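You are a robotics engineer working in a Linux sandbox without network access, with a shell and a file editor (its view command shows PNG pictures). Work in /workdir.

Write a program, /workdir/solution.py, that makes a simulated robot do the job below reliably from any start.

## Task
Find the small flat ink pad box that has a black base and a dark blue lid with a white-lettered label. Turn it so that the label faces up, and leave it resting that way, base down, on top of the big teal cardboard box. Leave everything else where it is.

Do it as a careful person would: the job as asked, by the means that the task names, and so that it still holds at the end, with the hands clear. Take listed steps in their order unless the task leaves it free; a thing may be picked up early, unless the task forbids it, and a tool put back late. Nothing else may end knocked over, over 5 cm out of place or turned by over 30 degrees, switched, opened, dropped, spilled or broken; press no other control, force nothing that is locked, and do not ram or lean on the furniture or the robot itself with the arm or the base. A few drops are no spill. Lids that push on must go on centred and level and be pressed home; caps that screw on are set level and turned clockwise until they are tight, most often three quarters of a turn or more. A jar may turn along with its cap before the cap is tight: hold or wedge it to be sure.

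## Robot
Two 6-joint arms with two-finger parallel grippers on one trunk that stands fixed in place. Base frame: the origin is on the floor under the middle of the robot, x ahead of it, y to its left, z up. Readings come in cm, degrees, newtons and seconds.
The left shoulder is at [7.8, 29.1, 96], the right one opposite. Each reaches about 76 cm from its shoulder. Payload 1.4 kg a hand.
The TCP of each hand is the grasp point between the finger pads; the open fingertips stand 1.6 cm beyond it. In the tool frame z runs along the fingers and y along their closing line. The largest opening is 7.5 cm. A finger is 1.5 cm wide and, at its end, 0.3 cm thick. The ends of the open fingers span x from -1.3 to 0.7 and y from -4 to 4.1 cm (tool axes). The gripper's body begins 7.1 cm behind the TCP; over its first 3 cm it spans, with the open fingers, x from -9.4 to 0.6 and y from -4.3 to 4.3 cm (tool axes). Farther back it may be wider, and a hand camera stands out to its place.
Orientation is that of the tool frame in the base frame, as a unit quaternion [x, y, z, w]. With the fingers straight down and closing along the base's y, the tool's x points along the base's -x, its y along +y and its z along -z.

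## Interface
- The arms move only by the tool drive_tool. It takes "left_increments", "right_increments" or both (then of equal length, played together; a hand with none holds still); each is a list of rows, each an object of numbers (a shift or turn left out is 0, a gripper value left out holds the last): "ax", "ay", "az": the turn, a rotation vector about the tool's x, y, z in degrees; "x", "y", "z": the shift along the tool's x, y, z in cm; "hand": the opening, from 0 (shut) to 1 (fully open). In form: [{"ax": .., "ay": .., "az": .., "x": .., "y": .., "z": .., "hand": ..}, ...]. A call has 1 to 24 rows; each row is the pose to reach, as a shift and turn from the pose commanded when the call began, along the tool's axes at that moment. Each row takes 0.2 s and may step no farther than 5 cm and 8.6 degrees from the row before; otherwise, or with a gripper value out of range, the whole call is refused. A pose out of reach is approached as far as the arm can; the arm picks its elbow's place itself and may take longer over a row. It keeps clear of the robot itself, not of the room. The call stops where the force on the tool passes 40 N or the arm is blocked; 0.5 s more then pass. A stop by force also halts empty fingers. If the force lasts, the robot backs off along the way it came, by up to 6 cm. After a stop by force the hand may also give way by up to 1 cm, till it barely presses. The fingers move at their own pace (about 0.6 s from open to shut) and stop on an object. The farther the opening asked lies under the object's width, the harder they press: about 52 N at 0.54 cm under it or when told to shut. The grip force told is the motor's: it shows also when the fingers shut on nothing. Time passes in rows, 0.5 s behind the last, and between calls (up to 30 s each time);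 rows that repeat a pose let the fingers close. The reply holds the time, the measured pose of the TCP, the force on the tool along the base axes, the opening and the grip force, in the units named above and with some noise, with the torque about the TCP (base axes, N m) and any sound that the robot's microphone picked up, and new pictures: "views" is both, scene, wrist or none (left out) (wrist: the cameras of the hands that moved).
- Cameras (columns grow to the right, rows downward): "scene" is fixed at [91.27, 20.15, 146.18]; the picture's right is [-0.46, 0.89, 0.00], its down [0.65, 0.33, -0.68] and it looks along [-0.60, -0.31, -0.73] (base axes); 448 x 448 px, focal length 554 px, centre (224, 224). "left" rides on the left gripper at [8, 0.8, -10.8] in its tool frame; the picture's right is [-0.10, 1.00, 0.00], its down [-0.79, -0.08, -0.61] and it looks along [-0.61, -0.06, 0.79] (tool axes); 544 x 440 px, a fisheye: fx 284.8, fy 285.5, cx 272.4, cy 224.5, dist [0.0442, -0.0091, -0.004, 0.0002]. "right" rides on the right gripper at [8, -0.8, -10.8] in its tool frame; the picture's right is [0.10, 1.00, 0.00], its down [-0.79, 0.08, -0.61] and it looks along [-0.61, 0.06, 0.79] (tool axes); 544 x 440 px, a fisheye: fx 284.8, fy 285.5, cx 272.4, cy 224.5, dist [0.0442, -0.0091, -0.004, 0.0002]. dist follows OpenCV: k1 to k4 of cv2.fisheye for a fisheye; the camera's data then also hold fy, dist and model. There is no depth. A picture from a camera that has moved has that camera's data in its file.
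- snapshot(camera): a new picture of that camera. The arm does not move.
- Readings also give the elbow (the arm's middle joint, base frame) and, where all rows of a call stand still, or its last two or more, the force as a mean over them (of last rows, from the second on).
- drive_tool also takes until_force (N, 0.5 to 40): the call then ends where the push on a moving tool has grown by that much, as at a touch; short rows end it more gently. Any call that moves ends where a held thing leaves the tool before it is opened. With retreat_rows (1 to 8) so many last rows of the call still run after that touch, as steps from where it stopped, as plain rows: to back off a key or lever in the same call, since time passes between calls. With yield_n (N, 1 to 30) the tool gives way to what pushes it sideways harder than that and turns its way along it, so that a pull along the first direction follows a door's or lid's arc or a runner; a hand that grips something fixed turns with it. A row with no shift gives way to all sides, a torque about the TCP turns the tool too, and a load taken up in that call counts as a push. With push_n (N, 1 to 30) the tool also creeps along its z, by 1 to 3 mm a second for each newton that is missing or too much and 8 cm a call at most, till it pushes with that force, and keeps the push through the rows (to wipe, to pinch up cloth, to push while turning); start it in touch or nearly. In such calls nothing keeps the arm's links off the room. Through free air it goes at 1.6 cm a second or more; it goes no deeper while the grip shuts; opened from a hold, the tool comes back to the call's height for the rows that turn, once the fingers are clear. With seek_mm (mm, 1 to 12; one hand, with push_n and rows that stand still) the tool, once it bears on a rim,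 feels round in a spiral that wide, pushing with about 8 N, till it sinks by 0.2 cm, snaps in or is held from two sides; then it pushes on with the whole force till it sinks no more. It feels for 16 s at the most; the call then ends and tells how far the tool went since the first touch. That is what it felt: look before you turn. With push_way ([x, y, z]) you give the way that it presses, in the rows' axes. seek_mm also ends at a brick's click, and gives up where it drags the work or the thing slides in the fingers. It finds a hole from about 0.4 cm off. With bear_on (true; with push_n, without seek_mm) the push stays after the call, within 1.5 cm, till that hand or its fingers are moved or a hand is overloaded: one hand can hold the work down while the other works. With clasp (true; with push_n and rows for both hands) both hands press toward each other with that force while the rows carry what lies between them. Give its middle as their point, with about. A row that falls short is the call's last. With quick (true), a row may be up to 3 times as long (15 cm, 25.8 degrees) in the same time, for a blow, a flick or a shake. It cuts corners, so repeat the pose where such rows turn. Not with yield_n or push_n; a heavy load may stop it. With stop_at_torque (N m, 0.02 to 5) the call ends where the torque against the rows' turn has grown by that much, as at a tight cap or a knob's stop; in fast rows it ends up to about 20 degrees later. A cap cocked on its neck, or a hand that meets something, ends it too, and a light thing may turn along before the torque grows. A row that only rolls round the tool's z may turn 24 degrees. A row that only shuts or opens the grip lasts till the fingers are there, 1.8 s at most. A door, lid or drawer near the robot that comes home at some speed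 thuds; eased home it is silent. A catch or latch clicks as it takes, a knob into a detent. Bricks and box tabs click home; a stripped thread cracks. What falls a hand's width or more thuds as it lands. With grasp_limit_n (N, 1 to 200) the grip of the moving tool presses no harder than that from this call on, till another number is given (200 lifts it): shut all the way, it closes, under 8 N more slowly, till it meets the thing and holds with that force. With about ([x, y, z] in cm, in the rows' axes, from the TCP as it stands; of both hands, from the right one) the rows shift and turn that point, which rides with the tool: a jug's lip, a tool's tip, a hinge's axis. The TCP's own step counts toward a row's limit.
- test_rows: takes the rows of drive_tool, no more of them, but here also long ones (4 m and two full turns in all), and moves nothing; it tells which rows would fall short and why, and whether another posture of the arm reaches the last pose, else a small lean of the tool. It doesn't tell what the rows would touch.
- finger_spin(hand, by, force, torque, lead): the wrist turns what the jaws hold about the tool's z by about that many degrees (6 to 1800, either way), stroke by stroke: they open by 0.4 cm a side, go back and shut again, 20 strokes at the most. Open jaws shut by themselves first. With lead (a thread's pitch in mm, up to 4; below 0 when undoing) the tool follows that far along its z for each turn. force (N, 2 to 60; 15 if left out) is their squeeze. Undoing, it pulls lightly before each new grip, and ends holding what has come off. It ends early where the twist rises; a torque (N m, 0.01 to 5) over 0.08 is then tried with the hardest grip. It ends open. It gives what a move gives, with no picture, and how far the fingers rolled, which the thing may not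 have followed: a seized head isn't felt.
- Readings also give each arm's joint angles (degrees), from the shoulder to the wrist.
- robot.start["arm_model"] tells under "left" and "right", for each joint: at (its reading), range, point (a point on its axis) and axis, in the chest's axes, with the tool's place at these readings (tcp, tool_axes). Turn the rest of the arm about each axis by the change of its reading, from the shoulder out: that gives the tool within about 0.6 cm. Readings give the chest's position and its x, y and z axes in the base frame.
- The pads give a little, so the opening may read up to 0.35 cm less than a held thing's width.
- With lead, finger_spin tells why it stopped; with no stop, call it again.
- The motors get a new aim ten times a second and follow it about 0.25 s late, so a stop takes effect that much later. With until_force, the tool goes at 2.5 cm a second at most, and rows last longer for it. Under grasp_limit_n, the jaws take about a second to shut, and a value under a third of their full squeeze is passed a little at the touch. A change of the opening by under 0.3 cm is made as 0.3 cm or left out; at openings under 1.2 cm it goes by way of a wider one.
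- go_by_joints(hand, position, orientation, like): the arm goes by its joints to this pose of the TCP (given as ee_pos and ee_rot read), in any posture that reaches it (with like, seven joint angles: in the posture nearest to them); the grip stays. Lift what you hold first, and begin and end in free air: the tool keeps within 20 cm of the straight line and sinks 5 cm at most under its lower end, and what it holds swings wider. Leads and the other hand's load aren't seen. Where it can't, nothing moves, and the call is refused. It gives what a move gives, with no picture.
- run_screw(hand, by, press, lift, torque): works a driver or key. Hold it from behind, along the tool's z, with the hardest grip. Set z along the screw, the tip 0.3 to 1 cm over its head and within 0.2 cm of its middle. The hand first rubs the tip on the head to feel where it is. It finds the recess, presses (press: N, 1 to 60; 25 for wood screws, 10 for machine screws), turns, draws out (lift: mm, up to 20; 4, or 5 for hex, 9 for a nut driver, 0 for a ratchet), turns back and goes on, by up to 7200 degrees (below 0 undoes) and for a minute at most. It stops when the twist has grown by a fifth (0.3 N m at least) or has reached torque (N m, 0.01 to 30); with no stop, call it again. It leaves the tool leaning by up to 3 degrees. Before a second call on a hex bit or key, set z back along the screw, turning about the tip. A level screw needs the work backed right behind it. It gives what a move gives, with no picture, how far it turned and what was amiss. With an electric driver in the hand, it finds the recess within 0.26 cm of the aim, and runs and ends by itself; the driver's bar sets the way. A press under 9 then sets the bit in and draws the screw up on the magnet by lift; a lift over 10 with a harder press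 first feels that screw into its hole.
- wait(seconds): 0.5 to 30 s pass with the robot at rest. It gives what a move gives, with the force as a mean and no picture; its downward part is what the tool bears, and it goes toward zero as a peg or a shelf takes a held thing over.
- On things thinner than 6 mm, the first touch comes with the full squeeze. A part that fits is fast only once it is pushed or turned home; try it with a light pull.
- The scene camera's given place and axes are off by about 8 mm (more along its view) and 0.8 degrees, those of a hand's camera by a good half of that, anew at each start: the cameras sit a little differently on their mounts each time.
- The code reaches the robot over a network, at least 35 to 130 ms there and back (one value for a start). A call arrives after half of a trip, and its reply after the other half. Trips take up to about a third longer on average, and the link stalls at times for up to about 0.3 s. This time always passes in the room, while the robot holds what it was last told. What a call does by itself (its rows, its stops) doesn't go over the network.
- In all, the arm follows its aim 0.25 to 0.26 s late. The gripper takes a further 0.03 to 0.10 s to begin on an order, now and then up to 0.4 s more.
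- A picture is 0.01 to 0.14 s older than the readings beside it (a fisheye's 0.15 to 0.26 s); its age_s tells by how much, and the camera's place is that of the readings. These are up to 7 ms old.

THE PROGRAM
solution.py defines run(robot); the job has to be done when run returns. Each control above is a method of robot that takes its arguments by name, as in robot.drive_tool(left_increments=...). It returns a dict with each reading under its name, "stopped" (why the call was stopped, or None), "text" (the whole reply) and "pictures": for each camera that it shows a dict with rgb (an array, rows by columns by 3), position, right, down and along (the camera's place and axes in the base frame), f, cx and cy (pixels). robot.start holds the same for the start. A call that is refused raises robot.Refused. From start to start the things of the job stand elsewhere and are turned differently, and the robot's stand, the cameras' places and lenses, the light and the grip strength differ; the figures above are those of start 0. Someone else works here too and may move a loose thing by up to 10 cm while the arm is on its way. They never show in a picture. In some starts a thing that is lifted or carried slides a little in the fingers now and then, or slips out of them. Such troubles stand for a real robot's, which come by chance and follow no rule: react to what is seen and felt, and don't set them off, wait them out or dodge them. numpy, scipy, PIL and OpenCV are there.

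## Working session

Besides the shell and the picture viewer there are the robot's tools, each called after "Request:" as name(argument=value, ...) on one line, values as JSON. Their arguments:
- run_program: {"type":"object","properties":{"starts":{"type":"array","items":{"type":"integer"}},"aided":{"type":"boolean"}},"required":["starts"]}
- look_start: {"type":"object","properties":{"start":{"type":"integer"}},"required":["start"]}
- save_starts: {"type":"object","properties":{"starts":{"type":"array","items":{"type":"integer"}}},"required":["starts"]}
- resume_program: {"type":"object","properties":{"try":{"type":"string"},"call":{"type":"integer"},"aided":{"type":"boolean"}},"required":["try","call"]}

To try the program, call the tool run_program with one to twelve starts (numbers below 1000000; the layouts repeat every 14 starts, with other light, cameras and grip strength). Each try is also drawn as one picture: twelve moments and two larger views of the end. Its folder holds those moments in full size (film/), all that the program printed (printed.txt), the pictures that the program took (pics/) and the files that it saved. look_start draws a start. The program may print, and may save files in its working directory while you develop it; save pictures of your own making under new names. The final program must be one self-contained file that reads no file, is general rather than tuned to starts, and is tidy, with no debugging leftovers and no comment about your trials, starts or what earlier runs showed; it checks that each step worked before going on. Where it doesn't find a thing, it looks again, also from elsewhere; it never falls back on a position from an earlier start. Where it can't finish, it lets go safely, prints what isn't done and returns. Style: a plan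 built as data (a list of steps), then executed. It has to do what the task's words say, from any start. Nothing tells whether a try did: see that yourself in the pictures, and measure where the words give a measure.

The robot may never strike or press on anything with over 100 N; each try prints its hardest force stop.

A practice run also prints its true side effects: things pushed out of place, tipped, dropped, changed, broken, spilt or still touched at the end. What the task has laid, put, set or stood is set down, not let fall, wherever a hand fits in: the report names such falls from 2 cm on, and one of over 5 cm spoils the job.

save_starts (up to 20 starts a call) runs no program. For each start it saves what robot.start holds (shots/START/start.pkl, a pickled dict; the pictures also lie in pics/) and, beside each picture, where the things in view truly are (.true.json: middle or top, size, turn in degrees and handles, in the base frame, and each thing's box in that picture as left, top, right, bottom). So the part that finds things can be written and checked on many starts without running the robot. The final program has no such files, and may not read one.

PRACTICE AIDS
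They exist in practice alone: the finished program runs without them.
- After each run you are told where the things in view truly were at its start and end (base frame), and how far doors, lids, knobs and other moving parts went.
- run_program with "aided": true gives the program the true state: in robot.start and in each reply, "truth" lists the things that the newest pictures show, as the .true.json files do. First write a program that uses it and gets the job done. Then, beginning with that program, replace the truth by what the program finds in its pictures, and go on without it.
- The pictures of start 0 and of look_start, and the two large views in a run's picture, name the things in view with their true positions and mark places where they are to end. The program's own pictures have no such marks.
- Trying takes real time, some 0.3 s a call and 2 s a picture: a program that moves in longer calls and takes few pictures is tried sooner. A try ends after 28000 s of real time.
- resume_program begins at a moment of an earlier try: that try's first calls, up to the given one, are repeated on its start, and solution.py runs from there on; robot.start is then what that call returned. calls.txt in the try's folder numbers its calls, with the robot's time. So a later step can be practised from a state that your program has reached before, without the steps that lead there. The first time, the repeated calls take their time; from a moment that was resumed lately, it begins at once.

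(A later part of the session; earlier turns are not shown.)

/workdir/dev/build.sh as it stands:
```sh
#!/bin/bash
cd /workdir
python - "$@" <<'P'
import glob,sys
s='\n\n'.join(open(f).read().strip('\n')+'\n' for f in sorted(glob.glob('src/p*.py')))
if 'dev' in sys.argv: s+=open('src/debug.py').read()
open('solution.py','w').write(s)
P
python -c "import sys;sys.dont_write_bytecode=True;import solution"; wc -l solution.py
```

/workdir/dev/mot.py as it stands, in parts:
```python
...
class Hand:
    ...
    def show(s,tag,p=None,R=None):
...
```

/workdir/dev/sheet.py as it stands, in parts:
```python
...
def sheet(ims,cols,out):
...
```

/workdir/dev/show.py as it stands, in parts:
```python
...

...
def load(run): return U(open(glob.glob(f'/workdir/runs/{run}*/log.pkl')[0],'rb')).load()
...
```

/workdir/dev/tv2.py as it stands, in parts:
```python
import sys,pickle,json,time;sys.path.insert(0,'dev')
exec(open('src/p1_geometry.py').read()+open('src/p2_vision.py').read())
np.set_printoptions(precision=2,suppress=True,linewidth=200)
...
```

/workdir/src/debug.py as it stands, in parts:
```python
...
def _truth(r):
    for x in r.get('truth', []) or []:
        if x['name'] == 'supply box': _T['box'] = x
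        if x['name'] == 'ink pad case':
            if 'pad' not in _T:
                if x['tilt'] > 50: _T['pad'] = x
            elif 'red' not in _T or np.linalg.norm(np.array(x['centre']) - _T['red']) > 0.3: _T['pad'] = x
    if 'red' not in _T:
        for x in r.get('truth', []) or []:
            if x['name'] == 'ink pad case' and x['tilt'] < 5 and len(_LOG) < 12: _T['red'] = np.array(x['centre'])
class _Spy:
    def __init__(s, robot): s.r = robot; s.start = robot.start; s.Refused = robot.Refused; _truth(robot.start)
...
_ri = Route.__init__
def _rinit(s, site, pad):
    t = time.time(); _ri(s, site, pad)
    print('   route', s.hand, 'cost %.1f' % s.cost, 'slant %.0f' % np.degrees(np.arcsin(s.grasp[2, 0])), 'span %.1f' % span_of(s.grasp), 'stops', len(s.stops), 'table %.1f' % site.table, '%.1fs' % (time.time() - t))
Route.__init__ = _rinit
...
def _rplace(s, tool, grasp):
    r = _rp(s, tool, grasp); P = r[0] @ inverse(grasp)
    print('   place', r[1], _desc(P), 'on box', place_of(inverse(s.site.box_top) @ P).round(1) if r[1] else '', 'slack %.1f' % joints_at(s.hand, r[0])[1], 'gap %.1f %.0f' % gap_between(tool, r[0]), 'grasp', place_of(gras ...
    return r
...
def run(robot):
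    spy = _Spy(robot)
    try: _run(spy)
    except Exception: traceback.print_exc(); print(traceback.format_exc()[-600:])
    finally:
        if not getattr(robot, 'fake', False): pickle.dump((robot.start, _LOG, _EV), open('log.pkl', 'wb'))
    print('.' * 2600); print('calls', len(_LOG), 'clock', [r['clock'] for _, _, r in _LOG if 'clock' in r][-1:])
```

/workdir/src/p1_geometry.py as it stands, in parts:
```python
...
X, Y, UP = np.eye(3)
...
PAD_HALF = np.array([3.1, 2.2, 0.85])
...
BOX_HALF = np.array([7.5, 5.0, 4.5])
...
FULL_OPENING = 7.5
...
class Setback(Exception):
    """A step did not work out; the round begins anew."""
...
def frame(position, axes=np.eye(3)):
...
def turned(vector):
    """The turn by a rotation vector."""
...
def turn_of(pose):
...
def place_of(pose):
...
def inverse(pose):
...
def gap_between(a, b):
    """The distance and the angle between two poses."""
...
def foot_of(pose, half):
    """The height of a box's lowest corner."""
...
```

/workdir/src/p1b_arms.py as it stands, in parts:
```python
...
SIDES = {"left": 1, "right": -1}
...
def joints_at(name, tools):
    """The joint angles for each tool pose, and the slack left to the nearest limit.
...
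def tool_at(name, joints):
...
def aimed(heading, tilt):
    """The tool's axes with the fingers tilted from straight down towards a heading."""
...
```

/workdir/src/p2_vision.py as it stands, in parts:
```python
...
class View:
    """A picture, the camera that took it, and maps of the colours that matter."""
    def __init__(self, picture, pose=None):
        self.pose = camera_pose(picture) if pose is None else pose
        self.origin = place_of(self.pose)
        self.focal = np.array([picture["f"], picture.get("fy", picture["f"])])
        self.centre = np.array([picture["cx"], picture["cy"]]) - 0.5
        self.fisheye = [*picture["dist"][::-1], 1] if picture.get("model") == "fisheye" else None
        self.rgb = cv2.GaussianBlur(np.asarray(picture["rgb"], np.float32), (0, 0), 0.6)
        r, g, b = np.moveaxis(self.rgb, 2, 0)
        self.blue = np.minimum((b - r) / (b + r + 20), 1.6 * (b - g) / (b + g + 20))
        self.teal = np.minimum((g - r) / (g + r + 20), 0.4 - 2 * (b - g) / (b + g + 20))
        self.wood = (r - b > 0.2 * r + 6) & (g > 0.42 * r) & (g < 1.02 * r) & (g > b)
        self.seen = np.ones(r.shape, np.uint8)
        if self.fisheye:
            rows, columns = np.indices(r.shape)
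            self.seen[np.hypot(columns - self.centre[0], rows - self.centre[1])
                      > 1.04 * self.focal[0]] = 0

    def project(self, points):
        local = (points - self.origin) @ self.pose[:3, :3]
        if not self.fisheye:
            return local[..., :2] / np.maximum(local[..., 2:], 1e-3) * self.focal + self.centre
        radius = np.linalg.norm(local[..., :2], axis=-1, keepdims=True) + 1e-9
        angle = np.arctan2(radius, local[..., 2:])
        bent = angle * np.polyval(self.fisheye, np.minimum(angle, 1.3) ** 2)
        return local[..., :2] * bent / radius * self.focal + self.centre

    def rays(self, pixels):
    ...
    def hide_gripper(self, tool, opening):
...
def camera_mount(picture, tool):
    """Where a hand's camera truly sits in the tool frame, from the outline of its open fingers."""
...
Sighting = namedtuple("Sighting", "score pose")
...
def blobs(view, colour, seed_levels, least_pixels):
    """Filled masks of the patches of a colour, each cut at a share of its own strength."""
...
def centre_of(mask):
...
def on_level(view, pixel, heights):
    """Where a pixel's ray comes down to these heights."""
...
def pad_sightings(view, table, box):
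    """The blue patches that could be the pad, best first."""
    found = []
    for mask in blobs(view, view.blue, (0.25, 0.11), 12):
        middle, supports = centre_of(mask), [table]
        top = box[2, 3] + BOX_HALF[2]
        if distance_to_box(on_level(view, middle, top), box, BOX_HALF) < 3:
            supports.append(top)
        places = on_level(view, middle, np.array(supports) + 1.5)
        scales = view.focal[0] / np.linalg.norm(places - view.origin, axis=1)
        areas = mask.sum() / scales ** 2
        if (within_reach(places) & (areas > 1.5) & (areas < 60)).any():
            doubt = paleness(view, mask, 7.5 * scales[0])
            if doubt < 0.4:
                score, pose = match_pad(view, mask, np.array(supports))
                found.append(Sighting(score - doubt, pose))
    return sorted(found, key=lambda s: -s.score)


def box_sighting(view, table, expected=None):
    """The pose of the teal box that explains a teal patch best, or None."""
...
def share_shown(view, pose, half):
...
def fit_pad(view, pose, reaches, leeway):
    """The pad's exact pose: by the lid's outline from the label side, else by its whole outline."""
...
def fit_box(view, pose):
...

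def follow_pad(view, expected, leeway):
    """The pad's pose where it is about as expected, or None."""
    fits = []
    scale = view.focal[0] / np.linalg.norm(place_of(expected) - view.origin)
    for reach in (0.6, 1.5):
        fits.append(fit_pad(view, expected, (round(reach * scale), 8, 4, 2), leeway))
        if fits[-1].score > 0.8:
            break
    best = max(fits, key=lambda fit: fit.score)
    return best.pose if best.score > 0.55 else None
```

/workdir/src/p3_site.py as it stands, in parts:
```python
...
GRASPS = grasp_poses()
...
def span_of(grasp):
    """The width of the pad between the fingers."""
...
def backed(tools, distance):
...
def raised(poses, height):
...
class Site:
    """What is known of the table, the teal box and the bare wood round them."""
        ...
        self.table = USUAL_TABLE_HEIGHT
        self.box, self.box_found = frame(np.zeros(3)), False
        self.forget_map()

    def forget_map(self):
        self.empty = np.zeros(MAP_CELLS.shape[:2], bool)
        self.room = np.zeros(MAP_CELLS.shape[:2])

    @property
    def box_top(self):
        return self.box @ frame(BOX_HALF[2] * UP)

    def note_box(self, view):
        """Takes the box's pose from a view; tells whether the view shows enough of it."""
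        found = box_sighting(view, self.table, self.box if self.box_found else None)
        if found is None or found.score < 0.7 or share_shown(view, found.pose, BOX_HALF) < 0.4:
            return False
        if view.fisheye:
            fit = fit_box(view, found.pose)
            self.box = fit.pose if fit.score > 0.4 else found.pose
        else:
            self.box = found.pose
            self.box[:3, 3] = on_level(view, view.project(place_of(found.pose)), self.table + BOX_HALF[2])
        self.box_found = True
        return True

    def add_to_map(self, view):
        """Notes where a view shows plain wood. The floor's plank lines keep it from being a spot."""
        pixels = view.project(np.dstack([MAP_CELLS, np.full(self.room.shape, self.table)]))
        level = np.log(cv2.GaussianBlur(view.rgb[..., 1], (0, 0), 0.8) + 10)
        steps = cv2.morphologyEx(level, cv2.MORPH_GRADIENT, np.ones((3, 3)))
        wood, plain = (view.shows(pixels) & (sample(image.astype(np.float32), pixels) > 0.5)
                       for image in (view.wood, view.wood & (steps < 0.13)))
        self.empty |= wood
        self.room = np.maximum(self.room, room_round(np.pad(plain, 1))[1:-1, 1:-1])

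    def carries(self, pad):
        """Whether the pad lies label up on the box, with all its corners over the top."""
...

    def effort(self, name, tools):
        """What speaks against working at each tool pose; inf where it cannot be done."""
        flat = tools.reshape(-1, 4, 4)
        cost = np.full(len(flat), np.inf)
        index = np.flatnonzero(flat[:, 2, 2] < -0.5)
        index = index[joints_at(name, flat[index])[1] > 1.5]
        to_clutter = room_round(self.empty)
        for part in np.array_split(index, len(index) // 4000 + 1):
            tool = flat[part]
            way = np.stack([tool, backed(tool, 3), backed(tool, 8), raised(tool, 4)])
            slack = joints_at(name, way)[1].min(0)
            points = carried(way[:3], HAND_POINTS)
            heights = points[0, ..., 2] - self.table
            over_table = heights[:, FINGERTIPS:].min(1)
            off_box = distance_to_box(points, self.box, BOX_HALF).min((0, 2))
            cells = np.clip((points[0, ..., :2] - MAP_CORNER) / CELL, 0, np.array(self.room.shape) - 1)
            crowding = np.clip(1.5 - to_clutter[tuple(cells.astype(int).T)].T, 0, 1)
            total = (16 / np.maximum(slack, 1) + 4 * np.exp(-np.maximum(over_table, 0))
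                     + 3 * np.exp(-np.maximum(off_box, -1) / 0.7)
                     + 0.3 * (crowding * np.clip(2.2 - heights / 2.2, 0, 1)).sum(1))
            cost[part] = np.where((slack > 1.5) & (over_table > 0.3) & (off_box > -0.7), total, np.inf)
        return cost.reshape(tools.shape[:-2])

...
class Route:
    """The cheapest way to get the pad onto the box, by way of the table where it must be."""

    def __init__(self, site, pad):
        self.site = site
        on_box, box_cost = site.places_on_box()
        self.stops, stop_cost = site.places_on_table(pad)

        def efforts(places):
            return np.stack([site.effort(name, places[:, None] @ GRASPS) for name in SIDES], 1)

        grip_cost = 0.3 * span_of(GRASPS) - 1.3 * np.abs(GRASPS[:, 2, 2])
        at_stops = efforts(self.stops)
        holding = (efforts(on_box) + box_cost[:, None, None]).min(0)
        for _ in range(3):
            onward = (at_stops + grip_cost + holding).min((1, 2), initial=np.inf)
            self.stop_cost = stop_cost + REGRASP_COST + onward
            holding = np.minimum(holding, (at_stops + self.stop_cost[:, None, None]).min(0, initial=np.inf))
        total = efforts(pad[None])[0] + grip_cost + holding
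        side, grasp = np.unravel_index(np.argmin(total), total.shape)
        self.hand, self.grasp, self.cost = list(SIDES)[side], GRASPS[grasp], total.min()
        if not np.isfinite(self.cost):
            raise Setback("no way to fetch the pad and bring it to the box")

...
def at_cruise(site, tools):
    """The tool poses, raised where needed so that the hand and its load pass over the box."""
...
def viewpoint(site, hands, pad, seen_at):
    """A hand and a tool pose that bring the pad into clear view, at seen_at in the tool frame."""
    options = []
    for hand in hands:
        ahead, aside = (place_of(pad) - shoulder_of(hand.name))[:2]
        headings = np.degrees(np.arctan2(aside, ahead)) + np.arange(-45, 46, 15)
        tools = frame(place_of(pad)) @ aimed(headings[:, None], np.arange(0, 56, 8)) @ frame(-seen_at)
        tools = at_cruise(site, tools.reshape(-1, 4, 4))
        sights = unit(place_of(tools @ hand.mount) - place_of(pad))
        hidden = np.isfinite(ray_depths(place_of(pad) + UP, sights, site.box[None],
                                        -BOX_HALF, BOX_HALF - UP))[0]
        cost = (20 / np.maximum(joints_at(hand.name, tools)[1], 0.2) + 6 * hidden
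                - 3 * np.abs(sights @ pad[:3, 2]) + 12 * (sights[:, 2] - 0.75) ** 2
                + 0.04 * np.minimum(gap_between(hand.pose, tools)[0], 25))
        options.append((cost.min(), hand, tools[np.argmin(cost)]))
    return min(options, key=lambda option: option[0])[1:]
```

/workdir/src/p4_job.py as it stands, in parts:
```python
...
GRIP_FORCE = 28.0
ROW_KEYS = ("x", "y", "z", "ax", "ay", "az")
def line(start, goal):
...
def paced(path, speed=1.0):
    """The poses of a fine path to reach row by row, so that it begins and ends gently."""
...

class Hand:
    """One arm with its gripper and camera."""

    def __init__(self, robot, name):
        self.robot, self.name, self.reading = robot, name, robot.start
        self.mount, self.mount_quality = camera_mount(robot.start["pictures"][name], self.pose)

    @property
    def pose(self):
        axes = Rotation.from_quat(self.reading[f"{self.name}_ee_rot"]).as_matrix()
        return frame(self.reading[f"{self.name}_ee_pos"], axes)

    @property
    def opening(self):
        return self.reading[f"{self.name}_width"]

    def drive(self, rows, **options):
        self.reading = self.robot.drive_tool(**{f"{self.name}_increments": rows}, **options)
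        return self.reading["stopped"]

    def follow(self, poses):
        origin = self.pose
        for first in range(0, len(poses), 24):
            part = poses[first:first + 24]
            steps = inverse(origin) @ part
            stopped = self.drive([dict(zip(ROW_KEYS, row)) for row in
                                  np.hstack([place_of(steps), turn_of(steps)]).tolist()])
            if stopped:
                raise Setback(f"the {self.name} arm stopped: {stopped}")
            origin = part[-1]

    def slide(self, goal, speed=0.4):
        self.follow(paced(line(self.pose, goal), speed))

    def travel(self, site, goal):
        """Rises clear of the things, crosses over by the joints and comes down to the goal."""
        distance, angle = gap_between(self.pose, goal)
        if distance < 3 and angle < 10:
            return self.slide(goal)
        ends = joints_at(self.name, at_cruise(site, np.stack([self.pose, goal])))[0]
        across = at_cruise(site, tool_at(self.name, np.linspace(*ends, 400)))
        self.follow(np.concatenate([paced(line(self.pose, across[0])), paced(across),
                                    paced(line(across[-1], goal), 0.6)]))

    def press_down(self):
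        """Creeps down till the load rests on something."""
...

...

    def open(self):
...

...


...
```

View /workdir/dev/a.png

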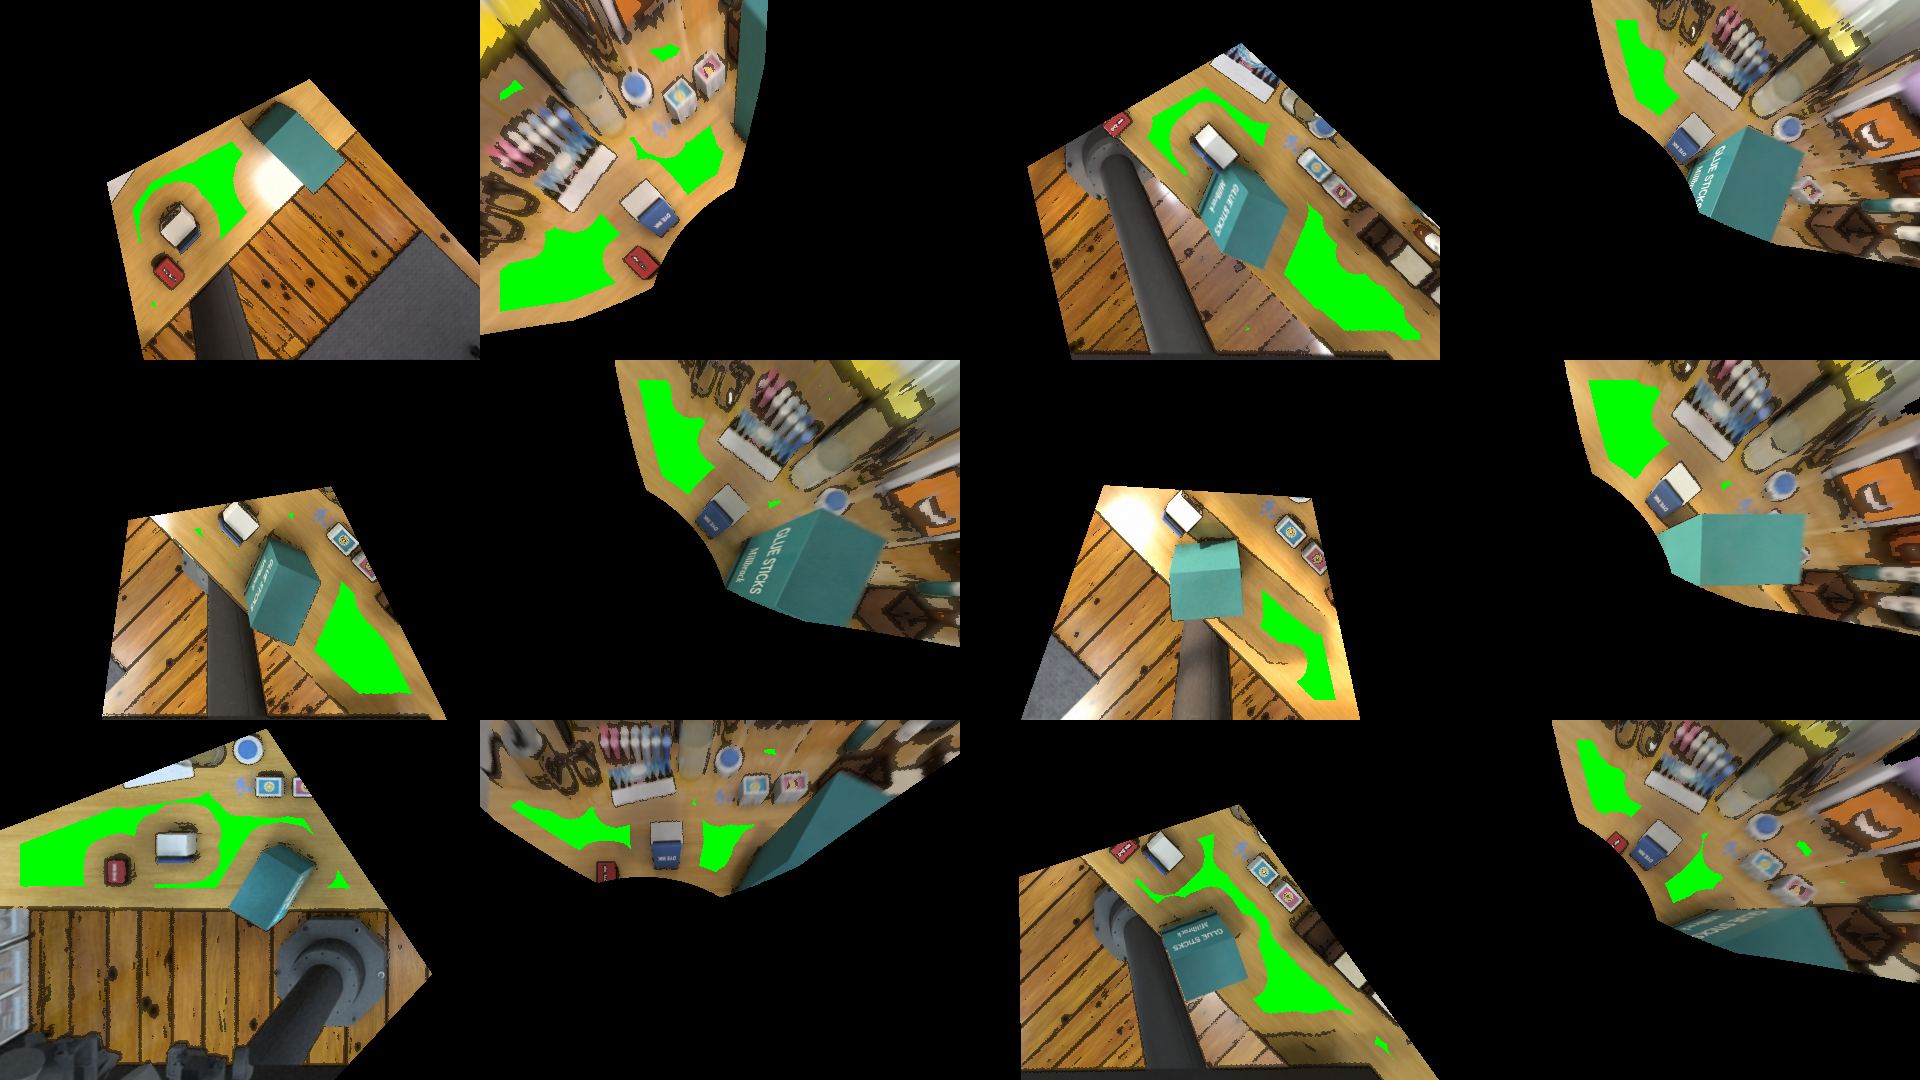

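```bash
cd /workdir && ls -la runs/007_start7 runs/007_start7/pics | head -50; tail -c 400 runs/007_start7/printed.txt; df -h . | tail -1; sed -n 25,29p runs/007_start7/calls.txt | cut -c1-300
```

```text
runs/007_start7:
total 1276
drwxr-xr-x  4 agent agent    4096 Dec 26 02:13 .
drwxr-xr-x 12 agent agent    4096 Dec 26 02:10 ..
-rw-r--r--  1 agent agent     762 Jan  1  1970 calls.txt
drwxr-xr-x  2 agent agent    4096 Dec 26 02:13 film
-rw-r--r--  1 agent agent 1221628 Jan  1  1970 film.png
drwxr-xr-x  2 agent agent    4096 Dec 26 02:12 pics
-rw-r--r--  1 agent agent    6425 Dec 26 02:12 printed.txt
-rw-r--r--  1 agent agent   49939 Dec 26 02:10 solution.py

runs/007_start7/pics:
total 6264
drwxr-xr-x 2 agent agent   4096 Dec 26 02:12 .
drwxr-xr-x 4 agent agent   4096 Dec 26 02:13 ..
-rw-r--r-- 1 agent agent    274 Jan  1  1970 000_left.json
-rw-r--r-- 1 agent agent 380474 Jan  1  1970 000_left.png
-rw-r--r-- 1 agent agent    270 Jan  1  1970 000_right.json
-rw-r--r-- 1 agent agent 385984 Jan  1  1970 000_right.png
-rw-r--r-- 1 agent agent    195 Jan  1  1970 000_scene.json
-rw-r--r-- 1 agent agent 314418 Jan  1  1970 000_scene.png
-rw-r--r-- 1 agent agent    195 Jan  1  1970 001_scene.json
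-rw-r--r-- 1 agent agent 314294 Jan  1  1970 001_scene.png
-rw-r--r-- 1 agent agent    271 Jan  1  1970 005_left.json
-rw-r--r-- 1 agent agent 363883 Jan  1  1970 005_left.png
-rw-r--r-- 1 agent agent    270 Jan  1  1970 007_left.json
-rw-r--r-- 1 agent agent 353116 Jan  1  1970 007_left.png
-rw-r--r-- 1 agent agent    272 Jan  1  1970 011_left.json
-rw-r--r-- 1 agent agent 343980 Jan  1  1970 011_left.png
-rw-r--r-- 1 agent agent    270 Jan  1  1970 013_left.json
-rw-r--r-- 1 agent agent 340761 Jan  1  1970 013_left.png
-rw-r--r-- 1 agent agent    271 Jan  1  1970 015_left.json
-rw-r--r-- 1 agent agent 337993 Jan  1  1970 015_left.png
-rw-r--r-- 1 agent agent    273 Jan  1  1970 018_left.json
-rw-r--r-- 1 agent agent 334928 Jan  1  1970 018_left.png
-rw-r--r-- 1 agent agent    272 Jan  1  1970 020_left.json
-rw-r--r-- 1 agent agent 335612 Jan  1  1970 020_left.png
-rw-r--r-- 1 agent agent    271 Jan  1  1970 024_left.json
-rw-r--r-- 1 agent agent 337846 Jan  1  1970 024_left.png
-rw-r--r-- 1 agent agent    275 Jan  1  1970 028_left.json
-rw-r--r-- 1 agent agent 361181 Jan  1  1970 028_left.png
-rw-r--r-- 1 agent agent    273 Jan  1  1970 031_left.json
-rw-r--r-- 1 agent agent 359270 Jan  1  1970 031_left.png
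-rw-r--r-- 1 agent agent    274 Jan  1  1970 033_left.json
-rw-r--r-- 1 agent agent 358854 Jan  1  1970 033_left.png
-rw-r--r-- 1 agent agent    269 Jan  1  1970 036_left.json
-rw-r--r-- 1 agent agent 356566 Jan  1  1970 036_left.png
-rw-r--r-- 1 agent agent    272 Jan  1  1970 042_left.json
-rw-r--r-- 1 agent agent 362575 Jan  1  1970 042_left.png
-rw-r--r-- 1 agent agent    271 Jan  1  1970 045_left.json
.........................................................................................................................................................................................................................................................................................................................................................................................
calls 37 clock [74.5]
/dev/vda        252G  1.6G   80G   2% /
25 46.2 s drive_tool
26 47.0 s drive_tool
27 50.0 s drive_tool
28 50.8 s drive_tool
29 52.2 s drive_tool
```

```bash
cd /workdir && sed -i "s/if not getattr(robot, 'fake', False): pickle/if type(robot).__name__ != 'Fake': pickle/" src/debug.py && python - <<'E'
import sys;sys.path.insert(0,'dev')
from sheet import *
sheet([np.array(Image.open(f'runs/007_start7/pics/{k}_left.png').convert('RGB')) for k in ('005','007','018','020','031','045')],3,'dev/a.png')
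E
```

```text
(no output)
```

View /workdir/dev/a.png

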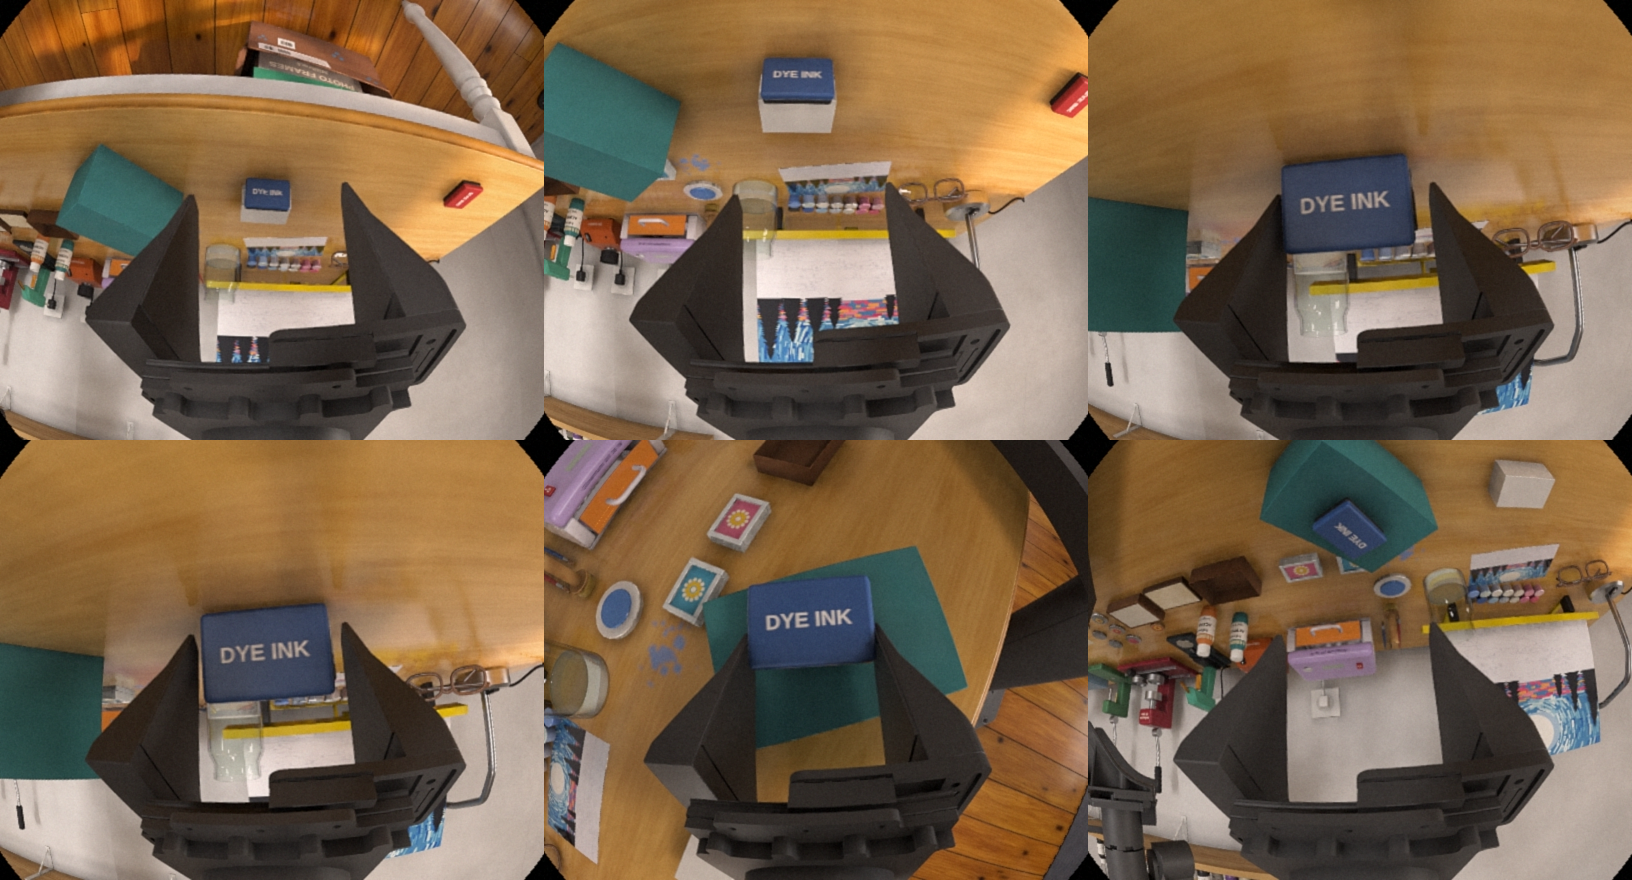

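```bash
cd /workdir && python - <<'E'
s=open('src/p2_vision.py').read()
s=s.replace('''        self.origin = place_of(self.pose)
''','')
s=s.replace('''    def project(self, points):''','''    @property
    def origin(self):
        return place_of(self.pose)

    def scale_at(self, places):
        """Pixels to the centimetre at these places."""
        return self.focal[0] / np.linalg.norm(places - self.origin, axis=-1)

    def project(self, points):''')
s=s.replace('''        scales = view.focal[0] / np.linalg.norm(places - view.origin, axis=1)
''','''        scales = view.scale_at(places)
''')
s=s[:s.index('def follow_pad')]+'''def locate_box(view, table, expected):
    """The box's pose, or None where the view shows too little of it."""
    found = box_sighting(view, table, expected)
    if found is None or found.score < 0.7 or share_shown(view, found.pose, BOX_HALF) < 0.4:
        return None
    if not view.fisheye:
        found.pose[:3, 3] = on_level(view, view.project(place_of(found.pose)), table + BOX_HALF[2])
        return found.pose
    fit = fit_box(view, found.pose)
    return fit.pose if fit.score > 0.5 else found.pose


def follow_pad(view, expected, leeway):
    """The pad's pose where it is at most a few centimetres from the expected one, or None."""
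    sight = place_of(expected) - view.origin
    shifts = [view.rays(centre_of(mask)) * np.linalg.norm(sight) - sight
              for mask in blobs(view, view.blue, (0.2,), 200)]
    best = Sighting(0.55, None)
    for shift in [0 * sight, *sorted(shifts, key=np.linalg.norm)[:2]]:
        if best.score < 0.85 and np.linalg.norm(shift) < 4:
            fit = fit_pad(view, frame(shift) @ expected, (12, 12, 6, 3, 2), leeway)
            best = max(best, fit, key=lambda s: s.score)
    return best.pose
'''
open('src/p2_vision.py','w').write(s)

s=open('src/p3_site.py').read()
a=s.index('    def note_box');b=s.index('    def add_to_map')
s=s[:a]+s[b:]
s=s.replace('def effort(self, name, tools):','def effort(self, hand, tools):').replace('joints_at(name, flat[index])','hand.joints(flat[index])').replace('joints_at(name, way)','hand.joints(way)')
s=s.replace('def __init__(self, site, pad):','def __init__(self, site, hands, pad):').replace('site.effort(name, places[:, None] @ GRASPS) for name in SIDES','site.effort(hand, places[:, None] @ GRASPS) for hand in hands').replace('list(SIDES)[side]','hands[side]')
s=s.replace('joints_at(hand.name, tools)','hand.joints(tools)')
open('src/p3_site.py','w').write(s)

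s=open('src/p4_job.py').read()
a=s.index('class Hand:')
s=s[:a]+'''class Hand:
    """One arm with its gripper and camera.

    Its poses are the readings, turned about the TCP by the sag that its pictures have shown.
    """

    def __init__(self, robot, name):
        self.robot, self.name, self.reading = robot, name, robot.start
        self.sag = np.eye(3)
        self.mount, self.mount_quality = camera_mount(robot.start["pictures"][name], self.as_read(self.pose))

    @property
    def pose(self):
        axes = Rotation.from_quat(self.reading[f"{self.name}_ee_rot"]).as_matrix()
        return frame(self.reading[f"{self.name}_ee_pos"], self.sag @ axes)

    @property
    def opening(self):
        return self.reading[f"{self.name}_width"]

    def as_read(self, tools):
        return frame(place_of(tools), self.sag.T @ tools[..., :3, :3])

    def joints(self, tools):
        return joints_at(self.name, self.as_read(tools))

    def level_by(self, view, upright):
        """Learns the sag from a thing known to be upright; corrects the view and the thing's pose."""
        before = self.pose
        sag = turned(np.degrees(np.cross(upright[:3, 2], UP))) @ frame(np.zeros(3), self.sag)
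        if np.linalg.norm(turn_of(sag)) < 12:
            self.sag = sag[:3, :3]
        change = self.pose @ inverse(before)
        view.pose = change @ view.pose
        return change @ upright

    def drive(self, rows, **options):
        try:
            self.reading = self.robot.drive_tool(**{f"{self.name}_increments": rows}, **options)
        except self.robot.Refused as refusal:
            raise Setback(f"the {self.name} arm refused a move: {refusal}") from refusal
        return self.reading["stopped"]

    def follow(self, tools):
        origin, poses = self.as_read(self.pose), self.as_read(tools)
        for first in range(0, len(poses), 24):
            part = poses[first:first + 24]
            steps = inverse(origin) @ part
            stopped = self.drive([dict(zip(ROW_KEYS, row)) for row in
                                  np.hstack([place_of(steps), turn_of(steps)]).tolist()])
            if stopped:
                raise Setback(f"the {self.name} arm stopped: {stopped}")
            origin = part[-1]

    def slide(self, goal, speed=0.4):
        self.follow(paced(line(self.pose, goal), speed))

    def travel(self, site, goal):
        """Rises clear of the things, crosses over by the joints and comes down to the goal."""
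        distance, angle = gap_between(self.pose, goal)
        if distance < 4 and angle < 12:
            self.slide(goal)
            return
        ends = self.joints(at_cruise(site, np.stack([self.pose, goal])))[0]
        across = tool_at(self.name, np.linspace(*ends, 400))
        across = at_cruise(site, frame(place_of(across), self.sag @ across[:, :3, :3]))
        self.follow(np.concatenate([paced(line(self.pose, across[0])), paced(across),
                                    paced(line(across[-1], goal), 0.6)]))

    def press_down(self):
        """Creeps down till the load rests on something."""
        self.drive([{"z": 0.0}] * 14, push_n=2.5, push_way=(-self.as_read(self.pose)[2, :3]).tolist())

    def shut(self):
        self.drive([{"hand": 0.0}] * 3, grasp_limit_n=GRIP_FORCE)

    def open(self):
        self.drive([{"hand": 1.0}] * 3)

    def look(self, calibrate=False):
        self.drive([{"z": 0.0}], views="wrist")
        picture = self.reading["pictures"][self.name]
        if calibrate and self.opening > FULL_OPENING - 0.1:
            mount, quality = camera_mount(picture, self.as_read(self.pose))
            if quality > self.mount_quality - 0.1:
                self.mount, self.mount_quality = mount, quality
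        view = View(picture, self.pose @ self.mount)
        view.hide_gripper(self.pose, self.opening)
        return view


# ---------------------------------------------------------------- the job

ROUNDS = 10
PARKING = np.array([22.0, 36.0, 103.0])
FAR_LOOK, NEAR_LOOK = np.array([-3.0, 0.0, 25.0]), np.array([2.0, 0.0, 15.5])
SEARCH_PLACES = [(52, 0), (52, 28), (52, -28), (35, 15), (35, -15), (70, 15), (70, -15)]


class Job:
    """The steps of the job, and what they have found out so far."""

    def __init__(self, robot):
        self.robot = robot
        self.hands = [Hand(robot, name) for name in SIDES]
        self.site = Site()
        self.pad = None
        self.fell = False
        self.route = self.hand = self.grasp = self.taken_from = None

    # Looking

    def scene(self):
        view = View(self.robot.snapshot(camera="scene")["pictures"]["scene"])
        self.note_box(view)
        return view

    def note_box(self, view, hand=None):
        box = locate_box(view, self.site.table, self.site.box if self.site.box_found else None)
        if box is not None:
            self.site.box, self.site.box_found = hand.level_by(view, box) if hand else box, True
        return box is not None

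    def park(self, spare=None):
        for hand in self.hands:
            home = frame(PARKING * [1, SIDES[hand.name], 1]) @ aimed(0, 0)
            if hand is not spare and gap_between(hand.pose, home)[0] > 4:
                hand.travel(self.site, home)

    def look_at(self, pad, seen_at, hands):
        hand, tool = viewpoint(self.site, hands, pad, seen_at)
        self.park(spare=hand)
        hand.travel(self.site, tool)
        view = hand.look(calibrate=True)
        self.note_box(view, hand)
        return view

    def wider_views(self):
        yield self.scene()
        self.park()
        yield self.scene()
        for place in SEARCH_PLACES:
            yield self.look_at(frame([*place, self.site.table]), FAR_LOOK, self.hands)

    def inspect(self, guess):
        """Looks at a place from afar and from near; tells whether the pad is there."""
        site = self.site
        for seen_at in (FAR_LOOK, NEAR_LOOK):
            view = self.look_at(guess, seen_at, self.hands)
            fits = [fit_pad(view, found.pose, (5, 3, 2), 5.0)
                    for found in pad_sightings(view, site.table, site.box)[:2] if found.score > 0.55]
            fits = [fit for fit in fits if fit.score > 0.55]
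            if not fits:
                return False
            guess = fits[0].pose
            if foot_of(guess, PAD_HALF) < site.table + BOX_HALF[2]:
                site.table = foot_of(guess, PAD_HALF)
            site.add_to_map(view)
        self.pad = guess
        return site.box_found

    def find_things(self):
        self.site.forget_map()
        if self.pad is not None and self.inspect(self.pad):
            return
        for view in self.wider_views():
            for found in pad_sightings(view, self.site.table, self.site.box)[:2]:
                if found.score > 0.4 and self.inspect(found.pose):
                    return
        raise Setback("the ink pad was not found" if self.site.box_found else "the box was not found")

    def sight_pad(self, view, expected, leeway):
        pad = follow_pad(view, expected, leeway)
        if pad is None:
            raise Setback("the pad is not where it was")
        self.pad = pad

    # Fetching

    def choose_route(self):
        self.route = Route(self.site, self.hands, self.pad)
        self.park(spare=self.route.hand)
        self.hand, self.grasp = self.route.hand, self.route.grasp

    def come_near(self):
        self.hand.travel(self.site, backed(self.pad @ self.grasp, 8))
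        self.sight_pad(self.hand.look(), self.pad, 3.0)

    def close_in(self, standoff, tolerance):
        """Steers the open fingers to a distance from the grasp, along its line."""
        for _ in range(5):
            self.hand.slide(backed(self.pad @ self.grasp, standoff))
            self.sight_pad(self.hand.look(), self.pad, 1.0)
            goal = backed(self.pad @ self.grasp, standoff)
            if (np.abs(place_of(inverse(goal) @ self.hand.pose)) < tolerance).all():
                return
        raise Setback("the fingers do not line up with the pad")

    def holds_pad(self):
        return self.taken_from is not None and abs(self.hand.opening - span_of(self.grasp)) < 0.8

    def check_hold(self):
        """Feels and sees how the pad sits in the fingers now."""
        if not self.holds_pad():
            raise Setback("the pad is not between the fingers")
        self.sight_pad(view := self.hand.look(), self.hand.pose @ inverse(self.grasp), 2.0)
        self.grasp = inverse(self.pad) @ self.hand.pose
        return view

    def grip(self):
        self.hand.shut()
        self.taken_from = self.hand.pose
        if not self.holds_pad():
            raise Setback("the fingers missed the pad")

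    def lift(self):
        self.hand.slide(raised(backed(self.hand.pose, 3), 1.5))
        self.check_hold()

    # Putting down

    def hover(self, height, tolerance):
        """Brings the pad level over its place, by what the hand's camera shows there."""
        goal, on_box = self.route.place(self.hand.pose, self.grasp)
        for _ in range(6):
            self.hand.travel(self.site, raised(goal, height + (0 if on_box else 1)))
            view = self.check_hold()
            box_seen = not on_box or self.note_box(view, self.hand)
            if not box_seen:
                self.scene()
            goal, on_box = self.route.place(self.hand.pose, self.grasp)
            distance, angle = gap_between(self.hand.pose, raised(goal, height + (0 if on_box else 1)))
            if box_seen and distance < tolerance and angle < 4 * tolerance:
                return
        raise Setback("the pad does not come to lie over its place")

    def set_down(self):
        self.hand.press_down()
        self.check_hold()

    def release(self):
        self.hand.open()
        self.taken_from, self.fell = None, False
        self.withdraw()

    def withdraw(self):
        hand, self.hand = self.hand, None
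        hand.slide(raised(backed(hand.pose, 3), 3))

    def put_back(self):
        self.hand.travel(self.site, raised(backed(self.taken_from, 2), 3))
        self.hand.press_down()
        self.pad = self.hand.pose @ inverse(self.grasp)

    def note_loss(self):
        self.hand.open()
        if self.taken_from is not None:
            self.pad = frame([*place_of(self.hand.pose)[:2], self.site.table + PAD_HALF[2]])
            self.taken_from, self.fell = None, True

    # Plans

    def transfer_plan(self):
        return [
            ("choose a hand and a grasp", self.choose_route, ()),
            ("come near the pad", self.come_near, ()),
            ("line up with the pad", self.close_in, (5.0, [0.8, 0.6, 1.0])),
            ("come close to the pad", self.close_in, (2.8, [0.4, 0.3, 0.6])),
            ("put the fingers round the pad", self.close_in, (0.0, [0.35, 0.45, 0.3])),
            ("grip the pad", self.grip, ()),
            ("lift the pad", self.lift, ()),
            ("carry the pad over its place", self.hover, (4.0, 2.0)),
            ("lower the pad", self.hover, (1.8, 0.9)),
            ("set the pad down", self.set_down, ()),
            ("let go and withdraw", self.release, ()),
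        ]

    def recovery_plan(self):
        if self.hand is None:
            return []
        if self.holds_pad():
            return [("put the pad back", self.put_back, ()), ("let go and withdraw", self.release, ())]
        return [("open the empty hand", self.note_loss, ()), ("withdraw", self.withdraw, ())]


def execute(plan):
    """Runs the steps in their order; gives what went wrong, or None."""
    for name, step, arguments in plan:
        print(name)
        try:
            step(*arguments)
        except Setback as setback:
            print(f"Could not {name}: {setback}.")
            return str(setback)
    return None


def run(robot):
    job = Job(robot)
    troubles = []
    for _ in range(ROUNDS):
        trouble = execute([("find the box and the pad", job.find_things, ())])
        if not trouble and not job.fell and job.site.carries(job.pad):
            execute([("draw the hands clear", job.park, ())])
            print("Done: the ink pad lies label up on the teal box.")
            return
        trouble = trouble or execute(job.transfer_plan())
        if trouble:
            troubles.append(trouble)
            for _ in range(3):
                execute(job.recovery_plan())
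            if troubles.count(trouble) > 2:
                break
    execute([("draw the hands clear", job.park, ())])
    print("Not done: the ink pad does not lie label up on the teal box.")
'''
open('src/p4_job.py','w').write(s)
s=open('src/debug.py').read()
s=s.replace('def _rinit(s, site, pad):','def _rinit(s, site, hands, pad):').replace('_ri(s, site, pad)','_ri(s, site, hands, pad)').replace("'   route', s.hand,","'   route', s.hand.name, 'sag', turn_of(frame(np.zeros(3), s.hand.sag)).round(1),").replace("joints_at(s.hand, r[0])[1]","s.hand.joints(r[0])[1]")
s=s.replace('''    if 'red' not in _T:
        for x in r.get('truth', []) or []:
            if x['name'] == 'ink pad case' and x['tilt'] < 5 and len(_LOG) < 12: _T['red'] = np.array(x['centre'])
''','')
s=s.replace('''    for x in r.get('truth', []) or []:
        if x['name'] == 'supply box': _T['box'] = x
        if x['name'] == 'ink pad case':
            if 'pad' not in _T:
                if x['tilt'] > 50: _T['pad'] = x
            elif 'red' not in _T or np.linalg.norm(np.array(x['centre']) - _T['red']) > 0.3: _T['pad'] = x
''','''    for x in r.get('truth', []) or []:
        if x['name'] == 'supply box': _T['box'] = x
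        if x['name'] == 'ink pad case':
            if 'red' not in _T and x['tilt'] < 5 and x['centre'][2] < 76 and not any('grasp_limit_n' in l[1] for l in _LOG): _T['red'] = np.array(x['centre'])
            if 'red' not in _T or np.linalg.norm(np.array(x['centre']) - _T['red']) > 0.3: _T['pad'] = x
''')
open('src/debug.py','w').write(s)
E
dev/build.sh dev
```

```text
1159 solution.py
```

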